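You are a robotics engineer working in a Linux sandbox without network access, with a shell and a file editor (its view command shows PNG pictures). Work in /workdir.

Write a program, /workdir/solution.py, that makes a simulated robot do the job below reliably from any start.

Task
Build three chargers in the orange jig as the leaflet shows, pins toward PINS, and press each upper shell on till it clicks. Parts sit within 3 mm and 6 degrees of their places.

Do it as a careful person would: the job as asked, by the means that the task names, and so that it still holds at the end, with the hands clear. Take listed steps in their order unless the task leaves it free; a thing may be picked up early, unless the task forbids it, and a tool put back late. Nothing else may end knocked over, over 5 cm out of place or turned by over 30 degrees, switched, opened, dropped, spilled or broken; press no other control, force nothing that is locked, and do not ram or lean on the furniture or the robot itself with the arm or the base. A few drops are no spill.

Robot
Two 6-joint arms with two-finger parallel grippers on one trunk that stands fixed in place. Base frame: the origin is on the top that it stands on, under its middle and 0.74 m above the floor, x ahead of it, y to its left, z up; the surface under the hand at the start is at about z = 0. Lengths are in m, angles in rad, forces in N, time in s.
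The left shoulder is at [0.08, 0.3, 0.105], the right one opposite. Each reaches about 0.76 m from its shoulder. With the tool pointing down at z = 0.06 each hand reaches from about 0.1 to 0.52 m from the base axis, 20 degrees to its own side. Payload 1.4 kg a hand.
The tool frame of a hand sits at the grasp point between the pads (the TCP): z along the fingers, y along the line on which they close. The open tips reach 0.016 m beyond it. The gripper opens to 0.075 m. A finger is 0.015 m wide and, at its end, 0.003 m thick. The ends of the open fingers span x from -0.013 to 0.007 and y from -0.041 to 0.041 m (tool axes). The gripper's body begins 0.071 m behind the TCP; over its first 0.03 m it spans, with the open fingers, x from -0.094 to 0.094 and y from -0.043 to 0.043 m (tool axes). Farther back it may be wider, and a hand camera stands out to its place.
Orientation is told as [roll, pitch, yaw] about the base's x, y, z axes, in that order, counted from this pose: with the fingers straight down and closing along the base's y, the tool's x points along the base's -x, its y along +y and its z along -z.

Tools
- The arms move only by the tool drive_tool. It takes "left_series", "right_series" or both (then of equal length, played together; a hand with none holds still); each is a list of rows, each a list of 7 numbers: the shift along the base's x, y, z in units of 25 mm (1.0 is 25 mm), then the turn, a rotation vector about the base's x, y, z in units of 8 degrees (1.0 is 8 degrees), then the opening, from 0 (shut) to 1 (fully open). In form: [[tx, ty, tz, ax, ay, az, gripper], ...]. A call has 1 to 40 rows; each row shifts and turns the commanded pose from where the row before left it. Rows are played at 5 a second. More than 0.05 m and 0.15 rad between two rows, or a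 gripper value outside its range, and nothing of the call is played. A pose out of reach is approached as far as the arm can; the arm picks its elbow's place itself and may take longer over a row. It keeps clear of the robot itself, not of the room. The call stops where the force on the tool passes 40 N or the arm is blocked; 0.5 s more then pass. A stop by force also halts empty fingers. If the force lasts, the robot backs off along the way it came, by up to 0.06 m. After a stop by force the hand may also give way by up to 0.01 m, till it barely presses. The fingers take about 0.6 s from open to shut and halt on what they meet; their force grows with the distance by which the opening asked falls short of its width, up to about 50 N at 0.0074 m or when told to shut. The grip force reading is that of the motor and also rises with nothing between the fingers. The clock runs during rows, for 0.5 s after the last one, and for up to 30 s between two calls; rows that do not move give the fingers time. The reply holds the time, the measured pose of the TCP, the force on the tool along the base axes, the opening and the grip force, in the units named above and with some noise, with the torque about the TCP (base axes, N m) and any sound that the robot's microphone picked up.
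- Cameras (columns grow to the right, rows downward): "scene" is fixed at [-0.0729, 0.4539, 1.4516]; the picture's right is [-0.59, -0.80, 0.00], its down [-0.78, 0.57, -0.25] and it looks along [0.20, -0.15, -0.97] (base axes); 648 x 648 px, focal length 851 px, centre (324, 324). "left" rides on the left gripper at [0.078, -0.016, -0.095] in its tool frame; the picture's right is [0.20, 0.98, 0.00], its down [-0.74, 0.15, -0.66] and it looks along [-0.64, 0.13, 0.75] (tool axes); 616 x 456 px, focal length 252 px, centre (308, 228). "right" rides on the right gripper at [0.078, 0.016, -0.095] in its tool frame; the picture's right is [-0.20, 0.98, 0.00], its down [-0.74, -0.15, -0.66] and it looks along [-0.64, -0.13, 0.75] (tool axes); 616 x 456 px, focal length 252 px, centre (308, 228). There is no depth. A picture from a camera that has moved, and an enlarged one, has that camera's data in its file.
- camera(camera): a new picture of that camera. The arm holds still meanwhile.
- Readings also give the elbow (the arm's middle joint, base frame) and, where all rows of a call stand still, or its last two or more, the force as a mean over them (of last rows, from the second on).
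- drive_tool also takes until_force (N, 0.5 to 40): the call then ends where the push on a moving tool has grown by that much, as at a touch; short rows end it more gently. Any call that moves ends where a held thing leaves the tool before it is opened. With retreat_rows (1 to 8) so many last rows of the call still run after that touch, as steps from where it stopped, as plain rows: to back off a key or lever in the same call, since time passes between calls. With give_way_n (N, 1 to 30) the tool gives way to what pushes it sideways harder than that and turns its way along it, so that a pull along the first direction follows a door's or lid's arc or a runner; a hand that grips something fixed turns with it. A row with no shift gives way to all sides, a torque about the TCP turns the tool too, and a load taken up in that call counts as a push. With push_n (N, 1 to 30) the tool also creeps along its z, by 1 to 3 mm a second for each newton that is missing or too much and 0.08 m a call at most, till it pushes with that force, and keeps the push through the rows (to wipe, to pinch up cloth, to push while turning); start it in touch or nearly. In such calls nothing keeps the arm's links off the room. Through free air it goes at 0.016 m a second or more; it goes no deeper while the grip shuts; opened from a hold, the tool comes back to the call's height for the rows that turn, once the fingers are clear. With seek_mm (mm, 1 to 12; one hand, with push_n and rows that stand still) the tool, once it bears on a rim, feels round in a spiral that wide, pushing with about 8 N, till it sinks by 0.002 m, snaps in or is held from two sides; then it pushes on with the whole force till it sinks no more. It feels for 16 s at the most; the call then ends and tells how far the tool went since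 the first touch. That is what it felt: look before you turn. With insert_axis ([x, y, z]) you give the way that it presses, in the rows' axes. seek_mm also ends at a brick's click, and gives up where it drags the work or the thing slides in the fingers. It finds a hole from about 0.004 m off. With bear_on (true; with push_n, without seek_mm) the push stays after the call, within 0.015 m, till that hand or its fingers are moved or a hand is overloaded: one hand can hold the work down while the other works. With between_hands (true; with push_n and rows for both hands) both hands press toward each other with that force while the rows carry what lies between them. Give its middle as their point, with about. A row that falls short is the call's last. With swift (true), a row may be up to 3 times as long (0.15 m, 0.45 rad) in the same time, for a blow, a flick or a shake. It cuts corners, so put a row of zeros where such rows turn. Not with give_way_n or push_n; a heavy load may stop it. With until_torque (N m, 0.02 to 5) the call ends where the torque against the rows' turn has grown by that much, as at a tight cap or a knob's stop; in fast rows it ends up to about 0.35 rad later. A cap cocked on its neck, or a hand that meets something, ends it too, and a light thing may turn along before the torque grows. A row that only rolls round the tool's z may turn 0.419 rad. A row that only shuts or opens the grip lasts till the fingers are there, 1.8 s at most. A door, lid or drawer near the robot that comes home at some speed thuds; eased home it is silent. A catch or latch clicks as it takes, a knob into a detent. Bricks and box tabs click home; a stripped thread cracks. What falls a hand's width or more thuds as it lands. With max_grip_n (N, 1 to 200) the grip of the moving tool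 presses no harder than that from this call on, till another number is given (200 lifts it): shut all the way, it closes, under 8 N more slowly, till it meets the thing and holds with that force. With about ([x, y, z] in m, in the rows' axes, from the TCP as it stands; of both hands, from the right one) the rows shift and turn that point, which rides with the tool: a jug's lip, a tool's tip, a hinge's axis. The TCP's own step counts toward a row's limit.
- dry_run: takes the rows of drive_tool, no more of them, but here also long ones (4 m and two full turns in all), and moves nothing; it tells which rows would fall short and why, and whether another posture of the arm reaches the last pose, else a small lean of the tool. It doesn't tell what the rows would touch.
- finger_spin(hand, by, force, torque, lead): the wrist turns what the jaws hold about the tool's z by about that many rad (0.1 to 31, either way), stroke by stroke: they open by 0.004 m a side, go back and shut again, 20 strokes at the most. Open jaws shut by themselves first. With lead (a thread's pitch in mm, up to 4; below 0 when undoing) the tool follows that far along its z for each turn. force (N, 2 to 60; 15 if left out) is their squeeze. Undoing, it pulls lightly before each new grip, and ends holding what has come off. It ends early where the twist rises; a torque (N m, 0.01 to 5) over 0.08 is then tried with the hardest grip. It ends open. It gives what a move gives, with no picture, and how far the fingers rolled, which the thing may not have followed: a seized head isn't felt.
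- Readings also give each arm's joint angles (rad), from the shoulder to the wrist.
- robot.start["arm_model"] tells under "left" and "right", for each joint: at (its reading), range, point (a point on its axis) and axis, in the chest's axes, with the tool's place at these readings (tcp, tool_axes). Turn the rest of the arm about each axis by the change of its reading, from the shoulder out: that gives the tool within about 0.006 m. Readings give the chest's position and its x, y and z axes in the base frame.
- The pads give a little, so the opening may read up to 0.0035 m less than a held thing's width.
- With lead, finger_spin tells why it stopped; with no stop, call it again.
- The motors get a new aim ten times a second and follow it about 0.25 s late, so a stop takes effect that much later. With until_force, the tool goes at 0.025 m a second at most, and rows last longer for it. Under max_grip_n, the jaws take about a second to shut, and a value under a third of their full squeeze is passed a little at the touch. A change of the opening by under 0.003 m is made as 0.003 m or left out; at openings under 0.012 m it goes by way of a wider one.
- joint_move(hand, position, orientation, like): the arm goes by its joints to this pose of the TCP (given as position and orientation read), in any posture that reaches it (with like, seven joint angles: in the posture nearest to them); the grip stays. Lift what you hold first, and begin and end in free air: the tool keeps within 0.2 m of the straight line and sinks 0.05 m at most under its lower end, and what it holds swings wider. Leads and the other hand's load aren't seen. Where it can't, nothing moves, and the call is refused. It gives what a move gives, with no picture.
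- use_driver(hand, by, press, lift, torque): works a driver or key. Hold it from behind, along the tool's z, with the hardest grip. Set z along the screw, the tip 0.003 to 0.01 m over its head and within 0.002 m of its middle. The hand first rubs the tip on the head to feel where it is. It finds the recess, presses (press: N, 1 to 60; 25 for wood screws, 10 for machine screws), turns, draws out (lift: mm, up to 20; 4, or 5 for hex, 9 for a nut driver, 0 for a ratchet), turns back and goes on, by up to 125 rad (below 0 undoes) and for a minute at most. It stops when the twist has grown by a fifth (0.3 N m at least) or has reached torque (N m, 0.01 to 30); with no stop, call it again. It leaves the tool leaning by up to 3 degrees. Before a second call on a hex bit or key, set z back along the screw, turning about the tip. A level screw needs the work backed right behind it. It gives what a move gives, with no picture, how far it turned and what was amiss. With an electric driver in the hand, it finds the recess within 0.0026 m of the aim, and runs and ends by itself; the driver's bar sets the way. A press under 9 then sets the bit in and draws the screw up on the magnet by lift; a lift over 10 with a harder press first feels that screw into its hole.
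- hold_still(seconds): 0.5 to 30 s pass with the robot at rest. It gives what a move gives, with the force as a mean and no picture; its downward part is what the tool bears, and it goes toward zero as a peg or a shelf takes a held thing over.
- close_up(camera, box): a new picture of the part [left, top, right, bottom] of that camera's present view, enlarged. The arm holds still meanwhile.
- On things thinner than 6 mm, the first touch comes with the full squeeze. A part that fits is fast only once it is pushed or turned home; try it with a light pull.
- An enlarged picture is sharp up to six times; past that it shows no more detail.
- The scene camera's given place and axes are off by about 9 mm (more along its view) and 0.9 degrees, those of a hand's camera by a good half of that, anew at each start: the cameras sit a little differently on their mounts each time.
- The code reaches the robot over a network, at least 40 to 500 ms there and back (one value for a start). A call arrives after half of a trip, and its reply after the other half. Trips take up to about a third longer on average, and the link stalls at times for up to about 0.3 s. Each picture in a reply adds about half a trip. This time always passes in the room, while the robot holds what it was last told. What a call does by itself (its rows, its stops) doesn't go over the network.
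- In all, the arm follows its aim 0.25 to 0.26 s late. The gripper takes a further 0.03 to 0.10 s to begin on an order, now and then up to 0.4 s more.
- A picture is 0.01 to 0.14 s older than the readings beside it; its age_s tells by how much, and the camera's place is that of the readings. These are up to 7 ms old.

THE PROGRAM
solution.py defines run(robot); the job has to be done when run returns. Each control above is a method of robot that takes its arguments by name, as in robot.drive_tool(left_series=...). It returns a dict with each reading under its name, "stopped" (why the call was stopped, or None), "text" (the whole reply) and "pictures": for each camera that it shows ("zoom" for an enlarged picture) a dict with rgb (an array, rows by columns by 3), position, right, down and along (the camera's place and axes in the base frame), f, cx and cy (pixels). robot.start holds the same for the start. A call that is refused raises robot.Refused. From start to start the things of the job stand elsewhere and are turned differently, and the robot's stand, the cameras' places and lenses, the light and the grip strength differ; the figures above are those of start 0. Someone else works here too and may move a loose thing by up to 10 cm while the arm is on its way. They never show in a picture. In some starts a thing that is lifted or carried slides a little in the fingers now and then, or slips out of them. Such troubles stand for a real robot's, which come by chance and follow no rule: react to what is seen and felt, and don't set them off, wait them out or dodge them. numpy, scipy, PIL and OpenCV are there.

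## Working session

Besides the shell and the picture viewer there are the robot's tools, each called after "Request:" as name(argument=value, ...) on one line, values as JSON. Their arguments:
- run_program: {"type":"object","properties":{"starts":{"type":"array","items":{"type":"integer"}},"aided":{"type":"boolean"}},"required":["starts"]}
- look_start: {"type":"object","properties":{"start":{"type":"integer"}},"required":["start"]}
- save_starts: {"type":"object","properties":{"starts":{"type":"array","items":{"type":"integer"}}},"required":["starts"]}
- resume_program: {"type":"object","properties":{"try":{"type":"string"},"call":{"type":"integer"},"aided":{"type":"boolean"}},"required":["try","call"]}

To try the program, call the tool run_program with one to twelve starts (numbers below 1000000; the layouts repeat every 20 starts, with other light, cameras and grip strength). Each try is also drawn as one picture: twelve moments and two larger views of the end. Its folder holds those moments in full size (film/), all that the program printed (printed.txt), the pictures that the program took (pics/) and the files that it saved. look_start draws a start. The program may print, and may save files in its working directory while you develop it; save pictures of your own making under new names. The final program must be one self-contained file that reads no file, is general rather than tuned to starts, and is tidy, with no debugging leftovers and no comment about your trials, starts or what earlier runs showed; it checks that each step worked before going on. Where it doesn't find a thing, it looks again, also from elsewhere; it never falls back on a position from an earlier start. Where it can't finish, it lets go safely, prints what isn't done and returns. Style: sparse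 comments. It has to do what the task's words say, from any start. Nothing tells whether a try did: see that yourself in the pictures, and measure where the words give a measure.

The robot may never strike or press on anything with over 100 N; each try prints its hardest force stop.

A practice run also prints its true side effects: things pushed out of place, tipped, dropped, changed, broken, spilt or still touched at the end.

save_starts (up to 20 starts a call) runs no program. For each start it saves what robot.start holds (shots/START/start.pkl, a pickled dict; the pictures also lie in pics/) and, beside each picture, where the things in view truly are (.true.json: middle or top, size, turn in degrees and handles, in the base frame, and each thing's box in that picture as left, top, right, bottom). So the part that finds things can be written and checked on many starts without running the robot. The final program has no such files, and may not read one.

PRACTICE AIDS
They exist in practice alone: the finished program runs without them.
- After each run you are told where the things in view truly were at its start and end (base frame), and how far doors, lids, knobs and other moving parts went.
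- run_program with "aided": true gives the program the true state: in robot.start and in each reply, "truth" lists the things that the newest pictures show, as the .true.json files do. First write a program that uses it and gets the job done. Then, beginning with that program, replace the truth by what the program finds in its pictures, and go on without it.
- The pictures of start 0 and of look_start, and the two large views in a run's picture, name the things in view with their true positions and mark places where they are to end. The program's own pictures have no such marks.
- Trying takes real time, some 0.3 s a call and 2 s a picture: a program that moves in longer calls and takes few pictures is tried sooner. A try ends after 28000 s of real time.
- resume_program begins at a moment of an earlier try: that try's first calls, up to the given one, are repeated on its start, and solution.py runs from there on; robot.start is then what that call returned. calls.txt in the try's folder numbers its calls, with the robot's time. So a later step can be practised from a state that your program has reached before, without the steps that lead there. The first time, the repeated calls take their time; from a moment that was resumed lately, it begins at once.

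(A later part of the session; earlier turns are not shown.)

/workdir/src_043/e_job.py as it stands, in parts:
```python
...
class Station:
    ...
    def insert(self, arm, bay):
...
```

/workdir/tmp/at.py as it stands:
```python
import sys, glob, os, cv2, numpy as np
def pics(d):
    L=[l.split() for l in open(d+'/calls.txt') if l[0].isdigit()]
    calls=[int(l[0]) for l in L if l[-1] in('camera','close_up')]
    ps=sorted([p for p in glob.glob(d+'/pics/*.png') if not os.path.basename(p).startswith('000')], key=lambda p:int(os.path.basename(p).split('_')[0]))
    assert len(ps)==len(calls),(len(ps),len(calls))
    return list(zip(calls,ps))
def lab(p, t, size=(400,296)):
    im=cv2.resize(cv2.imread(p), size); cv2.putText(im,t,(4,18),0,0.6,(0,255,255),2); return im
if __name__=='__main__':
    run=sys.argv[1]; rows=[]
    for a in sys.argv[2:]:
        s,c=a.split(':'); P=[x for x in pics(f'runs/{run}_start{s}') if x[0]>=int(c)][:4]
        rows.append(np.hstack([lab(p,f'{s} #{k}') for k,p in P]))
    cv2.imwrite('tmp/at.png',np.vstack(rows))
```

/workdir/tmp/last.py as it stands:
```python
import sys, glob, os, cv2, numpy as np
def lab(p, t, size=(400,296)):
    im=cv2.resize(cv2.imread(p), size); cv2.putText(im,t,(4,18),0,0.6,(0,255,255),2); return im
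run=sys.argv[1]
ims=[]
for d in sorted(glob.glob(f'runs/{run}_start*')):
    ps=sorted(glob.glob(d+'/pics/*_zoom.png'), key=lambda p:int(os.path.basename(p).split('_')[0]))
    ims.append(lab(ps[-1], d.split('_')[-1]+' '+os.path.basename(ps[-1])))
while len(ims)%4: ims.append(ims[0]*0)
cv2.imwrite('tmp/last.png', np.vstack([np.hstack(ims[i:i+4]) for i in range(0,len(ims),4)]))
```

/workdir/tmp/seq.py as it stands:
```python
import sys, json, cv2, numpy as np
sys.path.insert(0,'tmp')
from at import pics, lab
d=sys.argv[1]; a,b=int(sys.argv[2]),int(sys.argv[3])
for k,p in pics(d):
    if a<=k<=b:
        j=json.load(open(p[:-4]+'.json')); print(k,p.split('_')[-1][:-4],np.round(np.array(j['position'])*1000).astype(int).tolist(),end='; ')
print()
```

Request:
run_program(starts=[233,234,235,236,237,238,239,240,241,245,252,258])

```text
start 233: the program ran to its end; ended at 1075 s after 790 calls; force stops 0; side effects: none; picture: runs/044_start233/film.png
truly, at the start (base frame, m): lower shell middle [0.246, 0.229, 0.009], turned -82.0 degrees; charger board middle [0.363, 0.246, 0.013], turned -82.0 degrees; pin block middle [0.318, -0.15, 0.014], turned -77.0 degrees; port block middle [0.433, 0.256, 0.014], turned -82.0 degrees; heat shield middle [0.382, -0.136, 0.013], turned -77.0 degrees; lower shell middle [0.235, 0.304, 0.009], turned -82.0 degrees; charger board middle [0.352, 0.321, 0.013], turned -82.0 degrees; pin block middle [0.335, -0.224, 0.014], turned -77.0 degrees; port block middle [0.421, 0.332, 0.014], turned -82.0 degrees; heat shield middle [0.399, -0.21, 0.013], turned -77.0 degrees; lower shell middle [0.224, 0.379, 0.009], turned -82.0 degrees; charger board middle [0.34, 0.396, 0.013], turned -82.0 degrees; pin block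 middle [0.352, -0.299, 0.014], turned -77.0 degrees; port block middle [0.41, 0.407, 0.014], turned -82.0 degrees; heat shield middle [0.416, -0.284, 0.013], turned -77.0 degrees; upper shell middle [0.216, -0.174, 0.013], turned -77.0 degrees
truly, at the end (base frame, m): lower shell middle [0.305, -0.028, 0.017], turned -90.0 degrees; pin block middle [0.361, 0.128, 0.024], turned -90.0 degrees; port block middle [0.256, -0.028, 0.024], turned -90.0 degrees; heat shield middle [0.298, 0.127, 0.026], turned -90.0 degrees; lower shell middle [0.305, 0.05, 0.017], turned -90.0 degrees; pin block middle [0.361, 0.05, 0.024], turned -90.0 degrees; port block middle [0.257, 0.05, 0.024], turned -91.0 degrees; lower shell middle [0.305, 0.128, 0.017], turned -90.0 degrees; charger board middle [0.305, 0.128, 0.023], turned -90.0 degrees; pin block middle [0.361, -0.028, 0.024], turned -90.0 degrees; port block middle [0.257, 0.128, 0.024], turned -90.0 degrees; upper shell middle [0.305, 0.128, 0.031], turned -90.0 degrees; upper shell middle [0.305, 0.05, 0.031], turned -90.0 degrees; upper shell middle [0.305, -0.028, 0.031], turned -90.0 degrees; load stick middle [0.314, 0.592, 0.033], turned 90.0 degrees; black kitting tray middle [0.309, 0.315, 0.005], turned -82.0 degrees
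the pin block isn't where it was; trying again
charger 1: done
charger 2: done
charger 3: done

start 234: the program ran to its end; ended at 1232 s after 702 calls; force stops 0; side effects: none; picture: runs/044_start234/film.png
truly, at the start (base frame, m): lower shell middle [0.212, 0.401, 0.009], turned -99.0 degrees; charger board middle [0.329, 0.383, 0.013], turned -99.0 degrees; pin block middle [0.366, -0.099, 0.014], turned -88.0 degrees; port block middle [0.399, 0.372, 0.014], turned -99.0 degrees; heat shield middle [0.432, -0.097, 0.013], turned -88.0 degrees; lower shell middle [0.224, 0.476, 0.009], turned -99.0 degrees; charger board middle [0.341, 0.458, 0.013], turned -99.0 degrees; pin block middle [0.369, -0.175, 0.014], turned -88.0 degrees; port block middle [0.41, 0.447, 0.014], turned -99.0 degrees; heat shield middle [0.435, -0.173, 0.013], turned -88.0 degrees; lower shell middle [0.236, 0.551, 0.009], turned -99.0 degrees; charger board middle [0.352, 0.533, 0.013], turned -99.0 degrees; pin block middle [0.372, -0.251, 0.014], turned -88.0 degrees; port block middle [0.422, 0.522, 0.014], turned -99.0 degrees; heat shield middle [0.438, -0.248, 0.013], turned -88.0 degrees; upper shell middle [0.262, -0.103, 0.013], turned -88.0 degrees
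truly, at the end (base frame, m): lower shell middle [0.305, 0.072, 0.017], turned -90.0 degrees; pin block middle [0.361, 0.15, 0.024], turned -90.0 degrees; port block middle [0.257, 0.072, 0.024], turned -90.0 degrees; lower shell middle [0.305, 0.15, 0.017], turned -90.0 degrees; charger board middle [0.305, 0.15, 0.023], turned -90.0 degrees; port block middle [0.257, 0.149, 0.024], turned -90.0 degrees; heat shield middle [0.296, 0.149, 0.026], turned -90.0 degrees; lower shell middle [0.305, 0.228, 0.017], turned -90.0 degrees; pin block middle [0.361, 0.073, 0.024], turned -90.0 degrees; port block middle [0.257, 0.227, 0.024], turned -90.0 degrees; upper shell middle [0.305, 0.228, 0.031], turned -90.0 degrees; upper shell middle [0.305, 0.15, 0.031], turned -90.0 degrees; upper shell middle [0.305, 0.072, 0.031], turned -90.0 degrees; black kitting tray middle [0.298, 0.465, 0.005], turned -99.0 degrees; grey kitting tray middle [0.34, -0.176, 0.005], turned -88.0 degrees; load stick middle [0.365, 0.692, 0.033], turned 90.0 degrees
charger 1: done
charger 2: done
charger 3: done

start 235: the program ran to its end; ended at 1317 s after 832 calls; force stops 0; side effects: none; picture: runs/044_start235/film.png
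truly, at the start (base frame, m): lower shell middle [0.211, 0.452, 0.009], turned -83.0 degrees; charger board middle [0.329, 0.466, 0.013], turned -83.0 degrees; pin block middle [0.292, 0.027, 0.014], turned -107.0 degrees; port block middle [0.399, 0.475, 0.014], turned -83.0 degrees; heat shield middle [0.354, 0.007, 0.013], turned -107.0 degrees; lower shell middle [0.202, 0.527, 0.009], turned -83.0 degrees; charger board middle [0.319, 0.541, 0.013], turned -83.0 degrees; pin block middle [0.269, -0.046, 0.014], turned -107.0 degrees; port block middle [0.389, 0.55, 0.014], turned -83.0 degrees; heat shield middle [0.332, -0.066, 0.013], turned -107.0 degrees; lower shell middle [0.193, 0.603, 0.009], turned -83.0 degrees; charger board middle [0.31, 0.617, 0.013], turned -83.0 degrees; pin block middle [0.246, -0.118, 0.014], turned -107.0 degrees; port block middle [0.38, 0.625, 0.014], turned -83.0 degrees; heat shield middle [0.309, -0.138, 0.013], turned -107.0 degrees; upper shell middle [0.192, 0.058, 0.013], turned -107.0 degrees
truly, at the end (base frame, m): lower shell middle [0.305, 0.172, 0.017], turned -90.0 degrees; charger board middle [0.305, 0.171, 0.023], turned -90.0 degrees; pin block middle [0.361, 0.328, 0.024], turned -90.0 degrees; port block middle [0.256, 0.171, 0.024], turned -90.0 degrees; lower shell middle [0.305, 0.25, 0.017], turned -90.0 degrees; charger board middle [0.304, 0.25, 0.023], turned -90.0 degrees; pin block middle [0.361, 0.25, 0.024], turned -89.0 degrees; port block middle [0.257, 0.249, 0.024], turned -90.0 degrees; heat shield middle [0.297, 0.249, 0.026], turned -89.0 degrees; lower shell middle [0.305, 0.328, 0.017], turned -90.0 degrees; pin block middle [0.361, 0.172, 0.024], turned -90.0 degrees; heat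 shield middle [0.297, 0.172, 0.026], turned -90.0 degrees; upper shell middle [0.305, 0.328, 0.031], turned -90.0 degrees; upper shell middle [0.305, 0.25, 0.031], turned -90.0 degrees; upper shell middle [0.305, 0.172, 0.031], turned -90.0 degrees; black kitting tray middle [0.277, 0.536, 0.005], turned -83.0 degrees
the port block won't go into its seat; trying again
charger 1: done
charger 2: done
charger 3: done

start 236: the program ran to its end; ended at 1164 s after 707 calls; force stops 0; side effects: none; picture: runs/044_start236/film.png
truly, at the start (base frame, m): lower shell middle [0.248, 0.436, 0.009], turned -61.0 degrees; charger board middle [0.352, 0.493, 0.013], turned -61.0 degrees; pin block middle [0.349, 0.061, 0.014], turned -86.0 degrees; port block middle [0.414, 0.526, 0.014], turned -61.0 degrees; heat shield middle [0.414, 0.066, 0.013], turned -86.0 degrees; lower shell middle [0.212, 0.503, 0.009], turned -61.0 degrees; charger board middle [0.315, 0.559, 0.013], turned -61.0 degrees; pin block middle [0.355, -0.014, 0.014], turned -86.0 degrees; port block middle [0.377, 0.593, 0.014], turned -61.0 degrees; heat shield middle [0.42, -0.009, 0.013], turned -86.0 degrees; lower shell middle [0.175, 0.569, 0.009], turned -61.0 degrees; charger board middle [0.279, 0.626, 0.013], turned -61.0 degrees; pin block middle [0.361, -0.09, 0.014], turned -86.0 degrees; port block middle [0.341, 0.66, 0.014], turned -61.0 degrees; heat shield middle [0.426, -0.085, 0.013], turned -86.0 degrees; upper shell middle [0.245, 0.053, 0.013], turned -86.0 degrees
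truly, at the end (base frame, m): lower shell middle [0.305, 0.172, 0.017], turned -90.0 degrees; charger board middle [0.305, 0.171, 0.023], turned -90.0 degrees; pin block middle [0.361, 0.328, 0.024], turned -90.0 degrees; port block middle [0.257, 0.25, 0.024], turned -90.0 degrees; heat shield middle [0.299, 0.329, 0.026], turned -90.0 degrees; lower shell middle [0.305, 0.25, 0.017], turned -90.0 degrees; charger board middle [0.305, 0.25, 0.023], turned -90.0 degrees; pin block middle [0.361, 0.25, 0.024], turned -90.0 degrees; port block middle [0.257, 0.172, 0.024], turned -90.0 degrees; heat shield middle [0.298, 0.25, 0.026], turned -90.0 degrees; lower shell middle [0.305, 0.328, 0.017], turned -90.0 degrees; charger board middle [0.305, 0.328, 0.023], turned -90.0 degrees; pin block middle [0.361, 0.171, 0.024], turned -90.0 degrees; port block middle [0.257, 0.329, 0.024], turned -90.0 degrees; upper shell middle [0.305, 0.328, 0.031], turned -90.0 degrees; upper shell middle [0.305, 0.25, 0.031], turned -90.0 degrees
the port block isn't where it was; trying again
charger 1: done
charger 2: done
charger 3: done

start 237: the program ran to its end; ended at 1335 s after 793 calls; force stops 0; side effects: none; picture: runs/044_start237/film.png
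truly, at the start (base frame, m): lower shell middle [0.211, 0.366, 0.009], turned -105.0 degrees; charger board middle [0.325, 0.335, 0.013], turned -105.0 degrees; pin block middle [0.387, -0.115, 0.014], turned -86.0 degrees; port block middle [0.393, 0.316, 0.014], turned -105.0 degrees; heat shield middle [0.452, -0.111, 0.013], turned -86.0 degrees; lower shell middle [0.231, 0.439, 0.009], turned -105.0 degrees; charger board middle [0.345, 0.408, 0.013], turned -105.0 degrees; pin block middle [0.392, -0.191, 0.014], turned -86.0 degrees; port block middle [0.413, 0.39, 0.014], turned -105.0 degrees; heat shield middle [0.457, -0.186, 0.013], turned -86.0 degrees; lower shell middle [0.251, 0.512, 0.009], turned -105.0 degrees; charger board middle [0.365, 0.481, 0.013], turned -105.0 degrees; pin block middle [0.397, -0.266, 0.014], turned -86.0 degrees; port block middle [0.433, 0.463, 0.014], turned -105.0 degrees; heat shield middle [0.462, -0.262, 0.013], turned -86.0 degrees; upper shell middle [0.283, -0.121, 0.013], turned -86.0 degrees
truly, at the end (base frame, m): lower shell middle [0.305, 0.022, 0.017], turned -90.0 degrees; pin block middle [0.361, 0.1, 0.024], turned -90.0 degrees; lower shell middle [0.305, 0.1, 0.017], turned -90.0 degrees; charger board middle [0.305, 0.101, 0.023], turned -90.0 degrees; pin block middle [0.361, 0.178, 0.024], turned -90.0 degrees; port block middle [0.258, 0.1, 0.024], turned -90.0 degrees; lower shell middle [0.305, 0.178, 0.017], turned -90.0 degrees; charger board middle [0.304, 0.178, 0.023], turned -90.0 degrees; pin block middle [0.361, 0.022, 0.024], turned -90.0 degrees; port block middle [0.257, 0.178, 0.024], turned -90.0 degrees; upper shell middle [0.305, 0.178, 0.031], turned -90.0 degrees;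 upper shell middle [0.305, 0.1, 0.031], turned -90.0 degrees; upper shell middle [0.305, 0.022, 0.031], turned -90.0 degrees; black kitting tray middle [0.303, 0.419, 0.005], turned -105.0 degrees; load stick middle [0.263, 0.642, 0.033], turned 90.0 degrees; load stick middle [0.365, 0.642, 0.033], turned 90.0 degrees
charger 1: done
charger 2: done
charger 3: done

start 238: the program ran to its end; ended at 966 s after 764 calls; force stops 0; side effects: none; picture: runs/044_start238/film.png
truly, at the start (base frame, m): lower shell middle [0.282, 0.222, 0.009], turned -77.0 degrees; charger board middle [0.397, 0.248, 0.013], turned -77.0 degrees; pin block middle [0.362, -0.234, 0.014], turned -102.0 degrees; port block middle [0.466, 0.263, 0.014], turned -77.0 degrees; heat shield middle [0.426, -0.248, 0.013], turned -102.0 degrees; lower shell middle [0.266, 0.297, 0.009], turned -77.0 degrees; charger board middle [0.381, 0.322, 0.013], turned -77.0 degrees; pin block middle [0.346, -0.309, 0.014], turned -102.0 degrees; port block middle [0.45, 0.337, 0.014], turned -77.0 degrees; heat shield middle [0.41, -0.323, 0.013], turned -102.0 degrees; lower shell middle [0.249, 0.371, 0.009], turned -77.0 degrees; charger board middle [0.364, 0.396, 0.013], turned -77.0 degrees; pin block middle [0.33, -0.383, 0.014], turned -102.0 degrees; port block middle [0.433, 0.412, 0.014], turned -77.0 degrees; heat shield middle [0.393, -0.397, 0.013], turned -102.0 degrees; upper shell middle [0.26, -0.212, 0.013], turned -102.0 degrees
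truly, at the end (base frame, m): lower shell middle [0.305, -0.078, 0.017], turned -90.0 degrees; pin block middle [0.361, 0.078, 0.024], turned -90.0 degrees; port block middle [0.257, -0.078, 0.024], turned -90.0 degrees; lower shell middle [0.305, 0.0, 0.017], turned -90.0 degrees; charger board middle [0.305, 0.0, 0.023], turned -90.0 degrees; pin block middle [0.361, 0.0, 0.024], turned -90.0 degrees; port block middle [0.257, 0.001, 0.024], turned -90.0 degrees; heat shield middle [0.296, 0.0, 0.026], turned -90.0 degrees; lower shell middle [0.305, 0.078, 0.017], turned -90.0 degrees; pin block middle [0.361, -0.078, 0.024], turned -90.0 degrees; port block middle [0.257, 0.078, 0.024], turned -90.0 degrees; upper shell middle [0.305, 0.078, 0.032], turned -90.0 degrees; upper shell middle [0.305, 0.0, 0.031], turned -90.0 degrees; upper shell middle [0.305, -0.078, 0.031], turned -90.0 degrees; load stick middle [0.263, 0.542, 0.033], turned 90.0 degrees; load stick middle [0.314, 0.542, 0.033], turned 90.0 degrees
the lower shell isn't where it was; trying again
charger 1: done
charger 2: done
charger 3: done

start 239: the program ran to its end; ended at 1045 s after 674 calls; force stops 0; side effects: none; picture: runs/044_start239/film.png
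truly, at the start (base frame, m): lower shell middle [0.234, 0.225, 0.009], turned -102.0 degrees; charger board middle [0.349, 0.201, 0.013], turned -102.0 degrees; pin block middle [0.344, -0.271, 0.014], turned -76.0 degrees; port block middle [0.418, 0.187, 0.014], turned -102.0 degrees; heat shield middle [0.407, -0.254, 0.013], turned -76.0 degrees; lower shell middle [0.249, 0.3, 0.009], turned -102.0 degrees; charger board middle [0.365, 0.276, 0.013], turned -102.0 degrees; pin block middle [0.363, -0.344, 0.014], turned -76.0 degrees; port block middle [0.434, 0.261, 0.014], turned -102.0 degrees; heat shield middle [0.426, -0.328, 0.013], turned -76.0 degrees; lower shell middle [0.265, 0.374, 0.009], turned -102.0 degrees; charger board middle [0.38, 0.35, 0.013], turned -102.0 degrees; pin block middle [0.382, -0.418, 0.014], turned -76.0 degrees; port block middle [0.449, 0.335, 0.014], turned -102.0 degrees; heat shield middle [0.445, -0.402, 0.013], turned -76.0 degrees; upper shell middle [0.243, -0.297, 0.013], turned -76.0 degrees
truly, at the end (base frame, m): lower shell middle [0.305, -0.128, 0.017], turned -90.0 degrees; charger board middle [0.305, -0.128, 0.023], turned -90.0 degrees; pin block middle [0.361, 0.028, 0.024], turned -90.0 degrees; heat shield middle [0.298, 0.028, 0.026], turned -90.0 degrees; lower shell middle [0.305, -0.05, 0.017], turned -90.0 degrees; charger board middle [0.306, -0.05, 0.023], turned -90.0 degrees; pin block middle [0.361, -0.05, 0.024], turned -91.0 degrees; port block middle [0.257, -0.05, 0.024], turned -90.0 degrees; lower shell middle [0.305, 0.028, 0.017], turned -90.0 degrees; charger board middle [0.305, 0.029, 0.023], turned -90.0 degrees; pin block middle [0.361, -0.127, 0.024], turned -90.0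 degrees; port block middle [0.257, 0.028, 0.024], turned -90.0 degrees; upper shell middle [0.305, 0.028, 0.031], turned -90.0 degrees; upper shell middle [0.305, -0.05, 0.031], turned -90.0 degrees; upper shell middle [0.305, -0.128, 0.031], turned -90.0 degrees; load stick middle [0.263, 0.492, 0.033], turned 90.0 degrees
charger 1: done
charger 2: done
charger 3: done

start 240: the program ran to its end; ended at 1181 s after 807 calls; force stops 0; side effects: none; picture: runs/044_start240/film.png
truly, at the start (base frame, m): lower shell middle [0.164, 0.524, 0.009], turned -107.0 degrees; charger board middle [0.277, 0.491, 0.013], turned -107.0 degrees; pin block middle [0.378, 0.016, 0.014], turned -88.0 degrees; port block middle [0.345, 0.471, 0.014], turned -107.0 degrees; heat shield middle [0.444, 0.018, 0.013], turned -88.0 degrees; lower shell middle [0.185, 0.597, 0.009], turned -107.0 degrees; charger board middle [0.299, 0.564, 0.013], turned -107.0 degrees; pin block middle [0.381, -0.06, 0.014], turned -88.0 degrees; port block middle [0.366, 0.543, 0.014], turned -107.0 degrees; heat shield middle [0.446, -0.058, 0.013], turned -88.0 degrees; lower shell middle [0.207, 0.67, 0.009], turned -107.0 degrees; charger board middle [0.32, 0.636, 0.013], turned -107.0 degrees; pin block middle [0.383, -0.136, 0.014], turned -88.0 degrees; port block middle [0.388, 0.616, 0.014], turned -107.0 degrees; heat shield middle [0.449, -0.134, 0.013], turned -88.0 degrees; upper shell middle [0.274, 0.012, 0.013], turned -88.0 degrees
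truly, at the end (base frame, m): lower shell middle [0.305, 0.172, 0.017], turned -90.0 degrees; charger board middle [0.305, 0.171, 0.023], turned -90.0 degrees; port block middle [0.257, 0.172, 0.024], turned -90.0 degrees; lower shell middle [0.305, 0.25, 0.017], turned -90.0 degrees; port block middle [0.256, 0.25, 0.024], turned -90.0 degrees; heat shield middle [0.298, 0.172, 0.026], turned -90.0 degrees; lower shell middle [0.305, 0.328, 0.017], turned -90.0 degrees; pin block middle [0.361, 0.171, 0.024], turned -90.0 degrees; port block middle [0.257, 0.328, 0.024], turned -90.0 degrees; upper shell middle [0.305, 0.328, 0.031], turned -90.0 degrees; upper shell middle [0.305, 0.25, 0.031], turned -90.0 degrees; upper shell middle [0.305, 0.172, 0.031], turned -90.0 degrees; black kitting tray middle [0.257, 0.576, 0.005], turned -107.0 degrees; load stick middle [0.263, 0.792, 0.033], turned 90.0 degrees; load stick middle [0.314, 0.792, 0.033], turned 90.0 degrees; load stick middle [0.365, 0.792, 0.033], turned 90.0 degrees
charger 1: done
charger 2: done
charger 3: done

start 241: the program ran to its end; ended at 1278 s after 802 calls; force stops 0; side effects: none; picture: runs/044_start241/film.png
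truly, at the start (base frame, m): lower shell middle [0.275, 0.479, 0.009], turned -92.0 degrees; charger board middle [0.393, 0.474, 0.013], turned -92.0 degrees; pin block middle [0.351, -0.014, 0.014], turned -113.0 degrees; port block middle [0.463, 0.471, 0.014], turned -92.0 degrees; heat shield middle [0.411, -0.039, 0.013], turned -113.0 degrees; lower shell middle [0.278, 0.555, 0.009], turned -92.0 degrees; charger board middle [0.396, 0.55, 0.013], turned -92.0 degrees; pin block middle [0.321, -0.084, 0.014], turned -113.0 degrees; port block middle [0.466, 0.547, 0.014], turned -92.0 degrees; heat shield middle [0.381, -0.109, 0.013], turned -113.0 degrees; lower shell middle [0.281, 0.631, 0.009], turned -92.0 degrees; charger board middle [0.399, 0.626, 0.013], turned -92.0 degrees; pin block middle [0.291, -0.154, 0.014], turned -113.0 degrees; port block middle [0.469, 0.623, 0.014], turned -92.0 degrees; heat shield middle [0.352, -0.179, 0.013], turned -113.0 degrees; upper shell middle [0.255, 0.027, 0.013], turned -113.0 degrees
truly, at the end (base frame, m): lower shell middle [0.305, 0.172, 0.017], turned -90.0 degrees; charger board middle [0.306, 0.171, 0.023], turned -90.0 degrees; port block middle [0.257, 0.172, 0.024], turned -90.0 degrees; heat shield middle [0.297, 0.171, 0.026], turned -90.0 degrees; lower shell middle [0.305, 0.25, 0.017], turned -90.0 degrees; port block middle [0.257, 0.25, 0.024], turned -90.0 degrees; lower shell middle [0.305, 0.328, 0.017], turned -90.0 degrees; pin block middle [0.361, 0.172, 0.024], turned -90.0 degrees; upper shell middle [0.305, 0.328, 0.031], turned -90.0 degrees; upper shell middle [0.305, 0.25, 0.031], turned -90.0 degrees; upper shell middle [0.305, 0.172, 0.031], turned -90.0 degrees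; black kitting tray middle [0.353, 0.552, 0.005], turned -92.0 degrees; load stick middle [0.263, 0.792, 0.033], turned 90.0 degrees; load stick middle [0.314, 0.792, 0.033], turned 90.0 degrees; grey kitting tray middle [0.294, -0.072, 0.005], turned -113.0 degrees; load stick middle [0.365, 0.792, 0.033], turned 90.0 degrees
the port block isn't where it was; trying again
the port block isn't where it was; trying again
the port block isn't where it was; trying again
charger 1: done
charger 2: done
charger 3: done

start 245: the program ran to its end; ended at 1197 s after 791 calls; force stops 0; side effects: none; picture: runs/044_start245/film.png
truly, at the start (base frame, m): lower shell middle [0.248, 0.189, 0.009], turned -96.0 degrees; charger board middle [0.365, 0.177, 0.013], turned -96.0 degrees; pin block middle [0.312, -0.296, 0.014], turned -86.0 degrees; port block middle [0.436, 0.17, 0.014], turned -96.0 degrees; heat shield middle [0.377, -0.291, 0.013], turned -86.0 degrees; lower shell middle [0.255, 0.264, 0.009], turned -96.0 degrees; charger board middle [0.373, 0.253, 0.013], turned -96.0 degrees; pin block middle [0.318, -0.372, 0.014], turned -86.0 degrees; port block middle [0.443, 0.246, 0.014], turned -96.0 degrees; heat shield middle [0.383, -0.367, 0.013], turned -86.0 degrees; lower shell middle [0.263, 0.34, 0.009], turned -96.0 degrees; charger board middle [0.38, 0.328, 0.013], turned -96.0 degrees; pin block middle [0.324, -0.448, 0.014], turned -86.0 degrees; port block middle [0.451, 0.321, 0.014], turned -96.0 degrees; heat shield middle [0.389, -0.443, 0.013], turned -86.0 degrees; upper shell middle [0.208, -0.304, 0.013], turned -86.0 degrees
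truly, at the end (base frame, m): lower shell middle [0.305, -0.128, 0.017], turned -90.0 degrees; pin block middle [0.361, 0.028, 0.024], turned -90.0 degrees; heat shield middle [0.299, 0.028, 0.026], turned -90.0 degrees; lower shell middle [0.305, -0.05, 0.017], turned -90.0 degrees; pin block middle [0.361, -0.05, 0.024], turned -90.0 degrees; port block middle [0.256, -0.05, 0.024], turned -90.0 degrees; lower shell middle [0.305, 0.028, 0.017], turned -90.0 degrees; charger board middle [0.305, 0.028, 0.023], turned -90.0 degrees; port block middle [0.257, 0.028, 0.024], turned -90.0 degrees; upper shell middle [0.305, 0.028, 0.031], turned -90.0 degrees; upper shell middle [0.305, -0.05, 0.031], turned -90.0 degrees; upper shell middle [0.305, -0.128, 0.031], turned -90.0 degrees; load stick middle [0.263, 0.492, 0.033], turned 90.0 degrees; load stick middle [0.263, 0.549, 0.033], turned 90.0 degrees; grey kitting tray middle [0.288, -0.374, 0.005], turned -86.0 degrees; load stick middle [0.314, 0.492, 0.033], turned 90.0 degrees
charger 1: done
charger 2: done
charger 3: done

start 252: the program ran to its end; ended at 1362 s after 931 calls; force stops 0; side effects: none; picture: runs/044_start252/film.png
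truly, at the start (base frame, m): lower shell middle [0.301, 0.122, 0.009], turned -70.0 degrees; charger board middle [0.411, 0.163, 0.013], turned -70.0 degrees; pin block middle [0.324, -0.313, 0.014], turned -89.0 degrees; port block middle [0.478, 0.188, 0.014], turned -70.0 degrees; heat shield middle [0.389, -0.311, 0.013], turned -89.0 degrees; lower shell middle [0.274, 0.193, 0.009], turned -70.0 degrees; charger board middle [0.385, 0.234, 0.013], turned -70.0 degrees; pin block middle [0.326, -0.389, 0.014], turned -89.0 degrees; port block middle [0.451, 0.259, 0.014], turned -70.0 degrees; heat shield middle [0.391, -0.387, 0.013], turned -89.0 degrees; lower shell middle [0.248, 0.265, 0.009], turned -70.0 degrees; charger board middle [0.359, 0.306, 0.013], turned -70.0 degrees; pin block middle [0.327, -0.465, 0.014], turned -89.0 degrees; port block middle [0.425, 0.33, 0.014], turned -70.0 degrees; heat shield middle [0.393, -0.463, 0.013], turned -89.0 degrees; upper shell middle [0.22, -0.315, 0.013], turned -89.0 degrees
truly, at the end (base frame, m): lower shell middle [0.305, -0.1, 0.017], turned -90.0 degrees; pin block middle [0.361, -0.022, 0.024], turned -90.0 degrees; heat shield middle [0.297, -0.022, 0.026], turned -90.0 degrees; lower shell middle [0.305, -0.178, 0.017], turned -90.0 degrees; pin block middle [0.361, -0.099, 0.024], turned -90.0 degrees; port block middle [0.257, -0.099, 0.024], turned -90.0 degrees; lower shell middle [0.305, -0.022, 0.017], turned -90.0 degrees; charger board middle [0.305, -0.022, 0.023], turned -90.0 degrees; pin block middle [0.36, -0.178, 0.024], turned -90.0 degrees; port block middle [0.257, -0.022, 0.024], turned -90.0 degrees; upper shell middle [0.305, -0.022, 0.031], turned -90.0 degrees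; upper shell middle [0.305, -0.1, 0.031], turned -90.0 degrees; upper shell middle [0.305, -0.178, 0.031], turned -90.0 degrees; load stick middle [0.263, 0.442, 0.033], turned 90.0 degrees; load stick middle [0.263, 0.499, 0.033], turned 90.0 degrees; load stick middle [0.314, 0.442, 0.033], turned 90.0 degrees
charger 1: done
charger 2: done
charger 3: done

start 258: the program ran to its end; ended at 1085 s after 858 calls; force stops 0; side effects: none; picture: runs/044_start258/film.png
truly, at the start (base frame, m): lower shell middle [0.282, 0.222, 0.009], turned -77.0 degrees; charger board middle [0.397, 0.248, 0.013], turned -77.0 degrees; pin block middle [0.362, -0.234, 0.014], turned -102.0 degrees; port block middle [0.466, 0.263, 0.014], turned -77.0 degrees; heat shield middle [0.426, -0.248, 0.013], turned -102.0 degrees; lower shell middle [0.266, 0.297, 0.009], turned -77.0 degrees; charger board middle [0.381, 0.322, 0.013], turned -77.0 degrees; pin block middle [0.346, -0.309, 0.014], turned -102.0 degrees; port block middle [0.45, 0.337, 0.014], turned -77.0 degrees; heat shield middle [0.41, -0.323, 0.013], turned -102.0 degrees; lower shell middle [0.249, 0.371, 0.009], turned -77.0 degrees; charger board middle [0.364, 0.396, 0.013], turned -77.0 degrees; pin block middle [0.33, -0.383, 0.014], turned -102.0 degrees; port block middle [0.433, 0.412, 0.014], turned -77.0 degrees; heat shield middle [0.393, -0.397, 0.013], turned -102.0 degrees; upper shell middle [0.26, -0.212, 0.013], turned -102.0 degrees
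truly, at the end (base frame, m): lower shell middle [0.305, -0.078, 0.017], turned -90.0 degrees; port block middle [0.257, -0.078, 0.024], turned -90.0 degrees; lower shell middle [0.305, 0.0, 0.017], turned -90.0 degrees; pin block middle [0.361, 0.0, 0.024], turned -90.0 degrees; port block middle [0.257, 0.001, 0.024], turned -90.0 degrees; pin block middle [0.361, -0.078, 0.024], turned -90.0 degrees; port block middle [0.257, 0.078, 0.024], turned -90.0 degrees; upper shell middle [0.305, 0.0, 0.031], turned -90.0 degrees; upper shell middle [0.305, -0.078, 0.031], turned -90.0 degrees; load stick middle [0.263, 0.542, 0.033], turned 90.0 degrees; load stick middle [0.314, 0.542, 0.033], turned 90.0 degrees; grey kitting tray middle [0.317, -0.302, 0.005], turned -102.0 degrees; load stick middle [0.263, 0.599, 0.033], turned 90.0 degrees; black kitting tray middle [0.339, 0.313, 0.005], turned -77.0 degrees; load stick middle [0.365, 0.542, 0.033], turned 90.0 degrees; load holder middle [0.34, 0.57, 0.007], turned -90.0 degrees
charger 1: done
charger 2: done
charger 3: done
```

```bash
cd /workdir; python tmp/last.py 044; ls runs/044_start258/film; python tmp/seq.py runs/044_start258 690 860; echo; python tmp/seq.py runs/044_start235 330 560; echo; python tmp/seq.py runs/044_start241 330 520
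```

```text
00_0s.png
01_36s.png
02_85s.png
03_132s.png
04_187s.png
05_261s.png
06_360s.png
07_496s.png
08_683s.png
09_800s.png
10_935s.png
11_1085s.png
690 zoom [219, 108, 149]; 693 zoom [221, 41, 168]; 695 zoom [218, 106, 169]; 703 zoom [209, 95, 154]; 710 zoom [209, 96, 153]; 719 zoom [219, 108, 146]; 726 zoom [217, 106, 146]; 732 zoom [215, 107, 146]; 739 zoom [215, 106, 146]; 744 zoom [215, 107, 140]; 747 zoom [215, 107, 164]; 754 zoom [219, 112, 169]; 757 zoom [189, -332, 154]; 758 zoom [189, -332, 154]; 761 zoom [166, -330, 156]; 766 zoom [167, -333, 126]; 768 zoom [242, -50, 173]; 770 zoom [238, -50, 173]; 774 zoom [229, -65, 162]; 776 zoom [230, -65, 162]; 783 zoom [239, -51, 157]; 786 zoom [239, -117, 175]; 788 zoom [239, -52, 176]; 793 zoom [229, -64, 161]; 795 zoom [230, -64, 162]; 800 zoom [230, -64, 161]; 807 zoom [238, -56, 153]; 814 zoom [236, -55, 153]; 821 zoom [236, -56, 154]; 828 zoom [236, -56, 154]; 835 zoom [236, -56, 154]; 840 zoom [238, -50, 147]; 843 zoom [239, -51, 173]; 854 zoom [239, -54, 183]; 

335 zoom [316, 442, 148]; 337 zoom [324, 449, 150]; 340 zoom [324, 449, 128]; 342 zoom [180, 159, 159]; 346 zoom [180, 159, 148]; 352 zoom [181, 158, 137]; 355 zoom [180, 159, 163]; 358 zoom [314, 525, 148]; 361 zoom [315, 525, 128]; 363 zoom [181, 237, 159]; 365 zoom [181, 236, 147]; 371 zoom [181, 236, 138]; 374 zoom [181, 236, 164]; 377 zoom [281, 588, 136]; 379 zoom [288, 599, 137]; 385 zoom [288, 598, 115]; 387 zoom [164, 312, 146]; 392 zoom [166, 314, 135]; 397 zoom [166, 314, 129]; 400 zoom [163, 315, 132]; 406 zoom [164, 315, 133]; 411 zoom [166, 316, 128]; 414 zoom [164, 315, 131]; 419 zoom [164, 316, 128]; 421 zoom [162, 316, 129]; 425 zoom [164, 316, 127]; 429 zoom [161, 316, 130]; 431 zoom [164, 316, 128]; 433 zoom [165, 316, 127]; 437 zoom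 [163, 316, 123]; 441 zoom [161, 316, 125]; 445 zoom [163, 317, 124]; 448 zoom [160, 318, 127]; 455 zoom [162, 317, 127]; 458 zoom [162, 318, 128]; 463 zoom [161, 318, 124]; 469 zoom [160, 317, 126]; 476 zoom [160, 317, 126]; 483 zoom [161, 317, 126]; 488 zoom [164, 318, 126]; 490 zoom [287, 599, 141]; 497 zoom [288, 599, 136]; 501 zoom [288, 599, 117]; 503 zoom [165, 313, 146]; 505 zoom [165, 313, 136]; 511 zoom [166, 312, 126]; 514 zoom [166, 311, 152]; 521 zoom [242, -51, 137]; 525 zoom [240, -52, 112]; 527 zoom [208, 234, 148]; 529 zoom [208, 233, 137]; 535 zoom [210, 233, 125]; 538 zoom [211, 233, 150]; 541 zoom [264, 18, 135]; 550 zoom [263, 21, 111]; 552 zoom [208, 309, 148]; 555 zoom [207, 312, 138]; 

331 zoom [269, 151, 142]; 337 zoom [270, 152, 131]; 340 zoom [272, 154, 157]; 349 zoom [367, 450, 149]; 350 zoom [367, 450, 150]; 353 left [318, 387, 228]; 354 zoom [318, 387, 228]; 355 zoom [318, 387, 228]; 358 zoom [352, 527, 137]; 360 zoom [368, 533, 137]; 361 zoom [368, 533, 137]; 364 left [299, 421, 230]; 365 zoom [299, 421, 230]; 368 zoom [362, 462, 134]; 370 zoom [366, 457, 135]; 373 zoom [367, 457, 115]; 375 zoom [162, 161, 140]; 377 zoom [162, 158, 143]; 382 zoom [160, 156, 132]; 388 zoom [162, 156, 122]; 391 zoom [163, 156, 148]; 393 left [113, 111, 228]; 405 left [98, 200, 241]; 413 zoom [474, 440, 128]; 414 zoom [474, 440, 128]; 417 left [300, 419, 229]; 418 zoom [300, 419, 229]; 419 zoom [300, 419, 229]; 420 zoom [300, 418, 229]; 423 zoom [369, 530, 135]; 427 zoom [368, 533, 115]; 429 zoom [161, 234, 143]; 432 zoom [160, 234, 132]; 438 zoom [162, 234, 122]; 441 zoom [162, 236, 148]; 443 left [113, 112, 231]; 448 zoom [349, 608, 112]; 454 zoom [352, 611, 86]; 457 zoom [42, 97, 100]; 463 zoom [76, 81, 138]; 466 zoom [78, 82, 121]; 468 zoom [179, 311, 156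]; 476 zoom [179, 314, 145]; 481 zoom [180, 313, 136]; 484 zoom [179, 314, 163]; 487 right [270, -130, 231]; 488 zoom [270, -130, 231]; 489 zoom [270, -130, 231]; 490 zoom [270, -130, 231]; 493 left [116, 113, 230]; 498 zoom [280, -141, 147]; 500 zoom [282, -135, 146]; 507 zoom [282, -135, 123]; 509 zoom [82, 114, 146]; 519 zoom [80, 84, 136]; 
```

View /workdir/tmp/last.png

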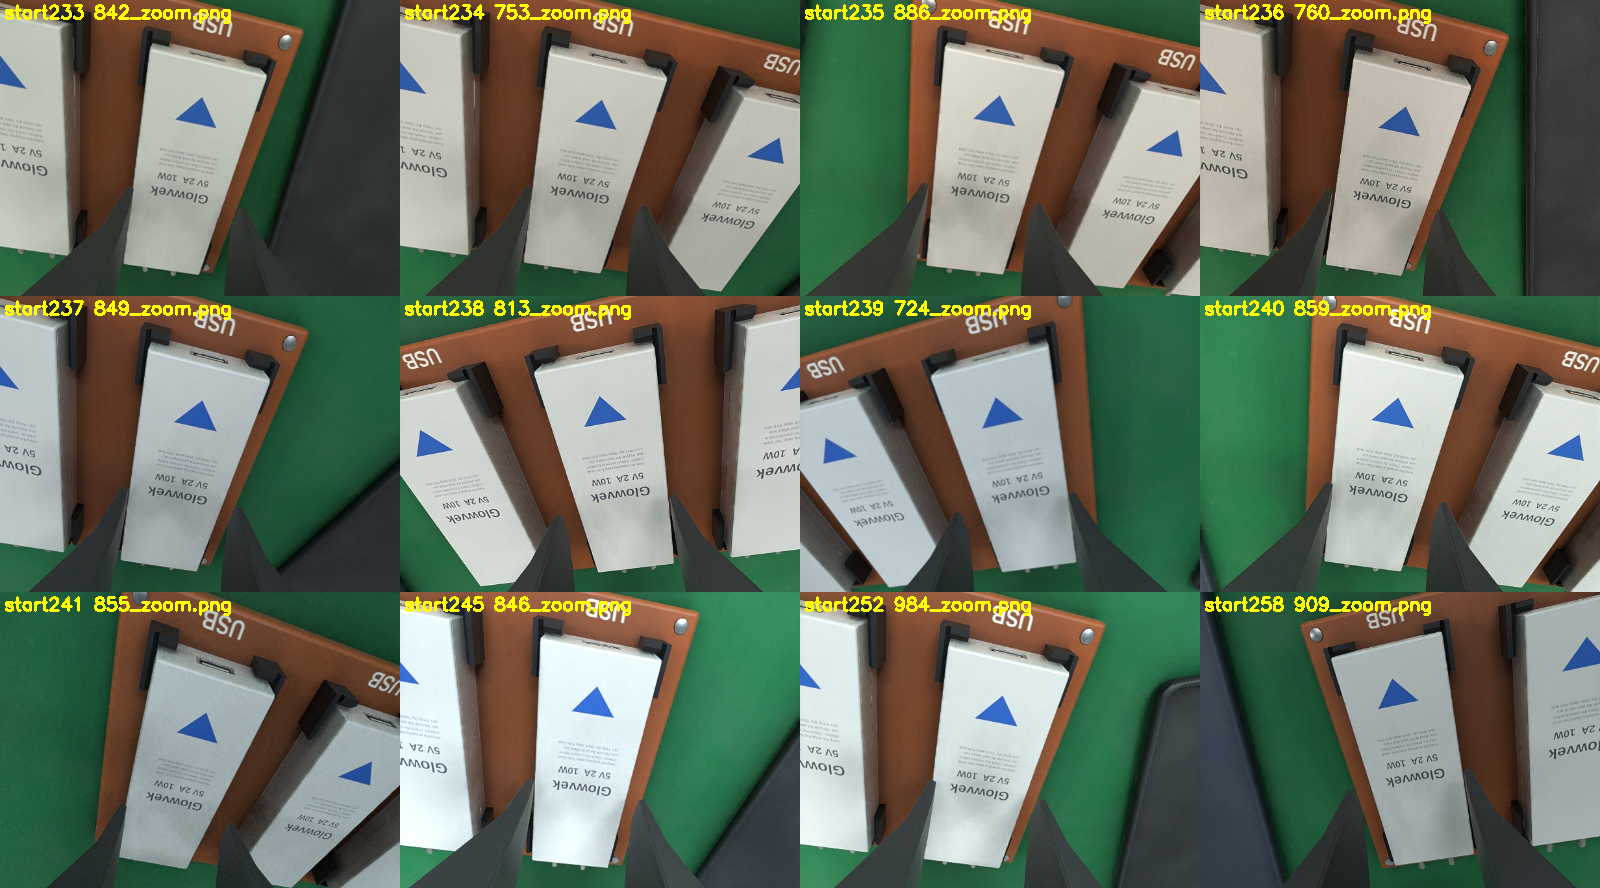

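View /workdir/runs/044_start258/film.png

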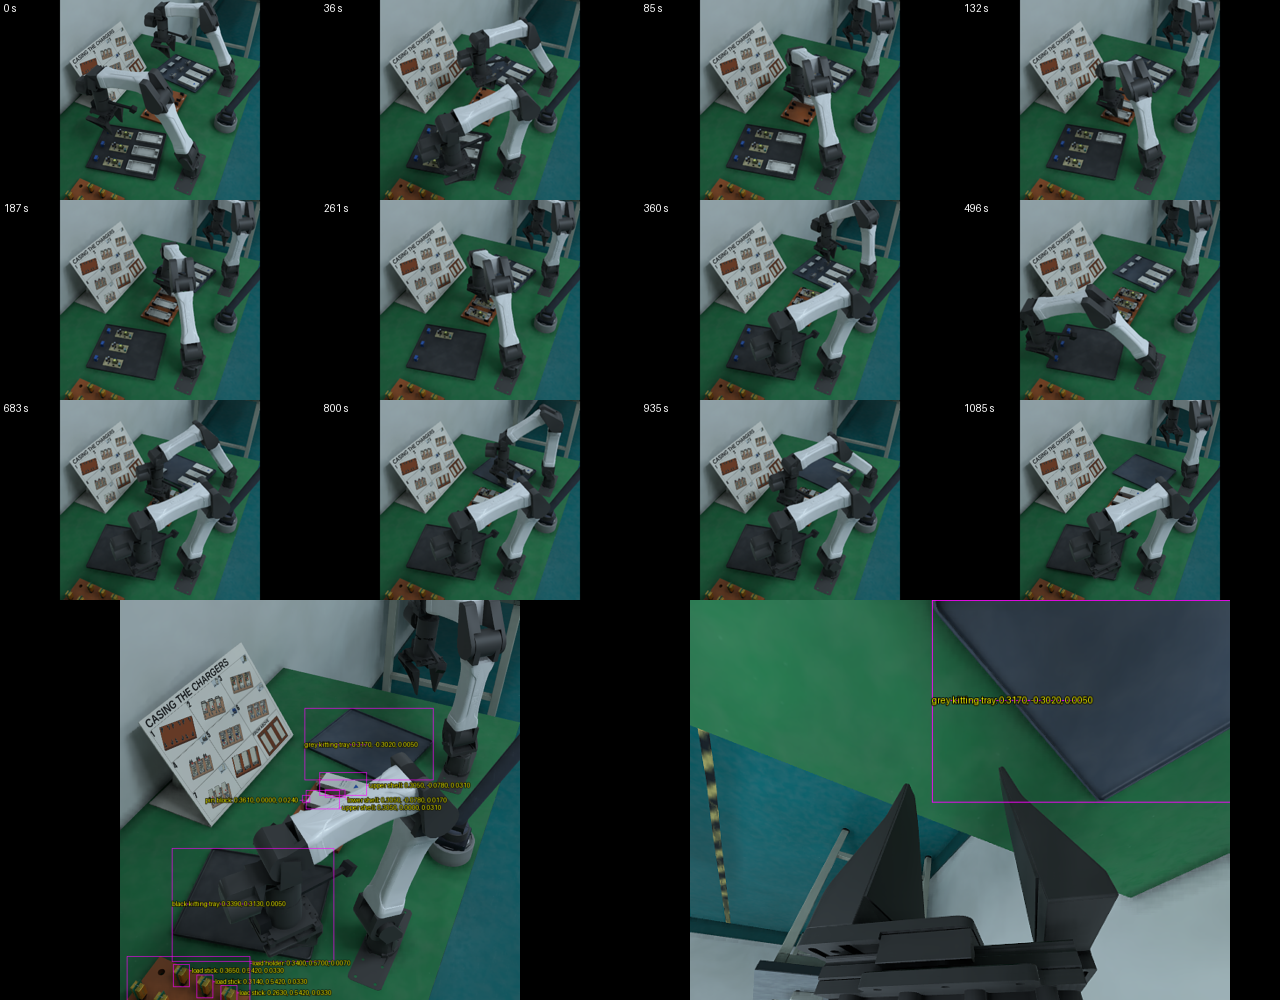

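```bash
cd /workdir; python - <<'E'
import sys, cv2, numpy as np
sys.path.insert(0,'tmp')
from at import pics, lab
items=[(258,693),(258,754),(258,786),(235,385),(235,392),(235,397),(235,419),(235,445),(235,488),(235,490),(235,511),(235,514),(241,349),(241,353),(241,360),(241,413)]
P={s:dict(pics(f'runs/044_start{s}')) for s in (258,235,241)}
ims=[lab(P[s][c],f'{s} #{c}') for s,c in items]
cv2.imwrite('tmp/mo.png', np.vstack([np.hstack(ims[i:i+4]) for i in range(0,16,4)]))
E
```

```text
(no output)
```

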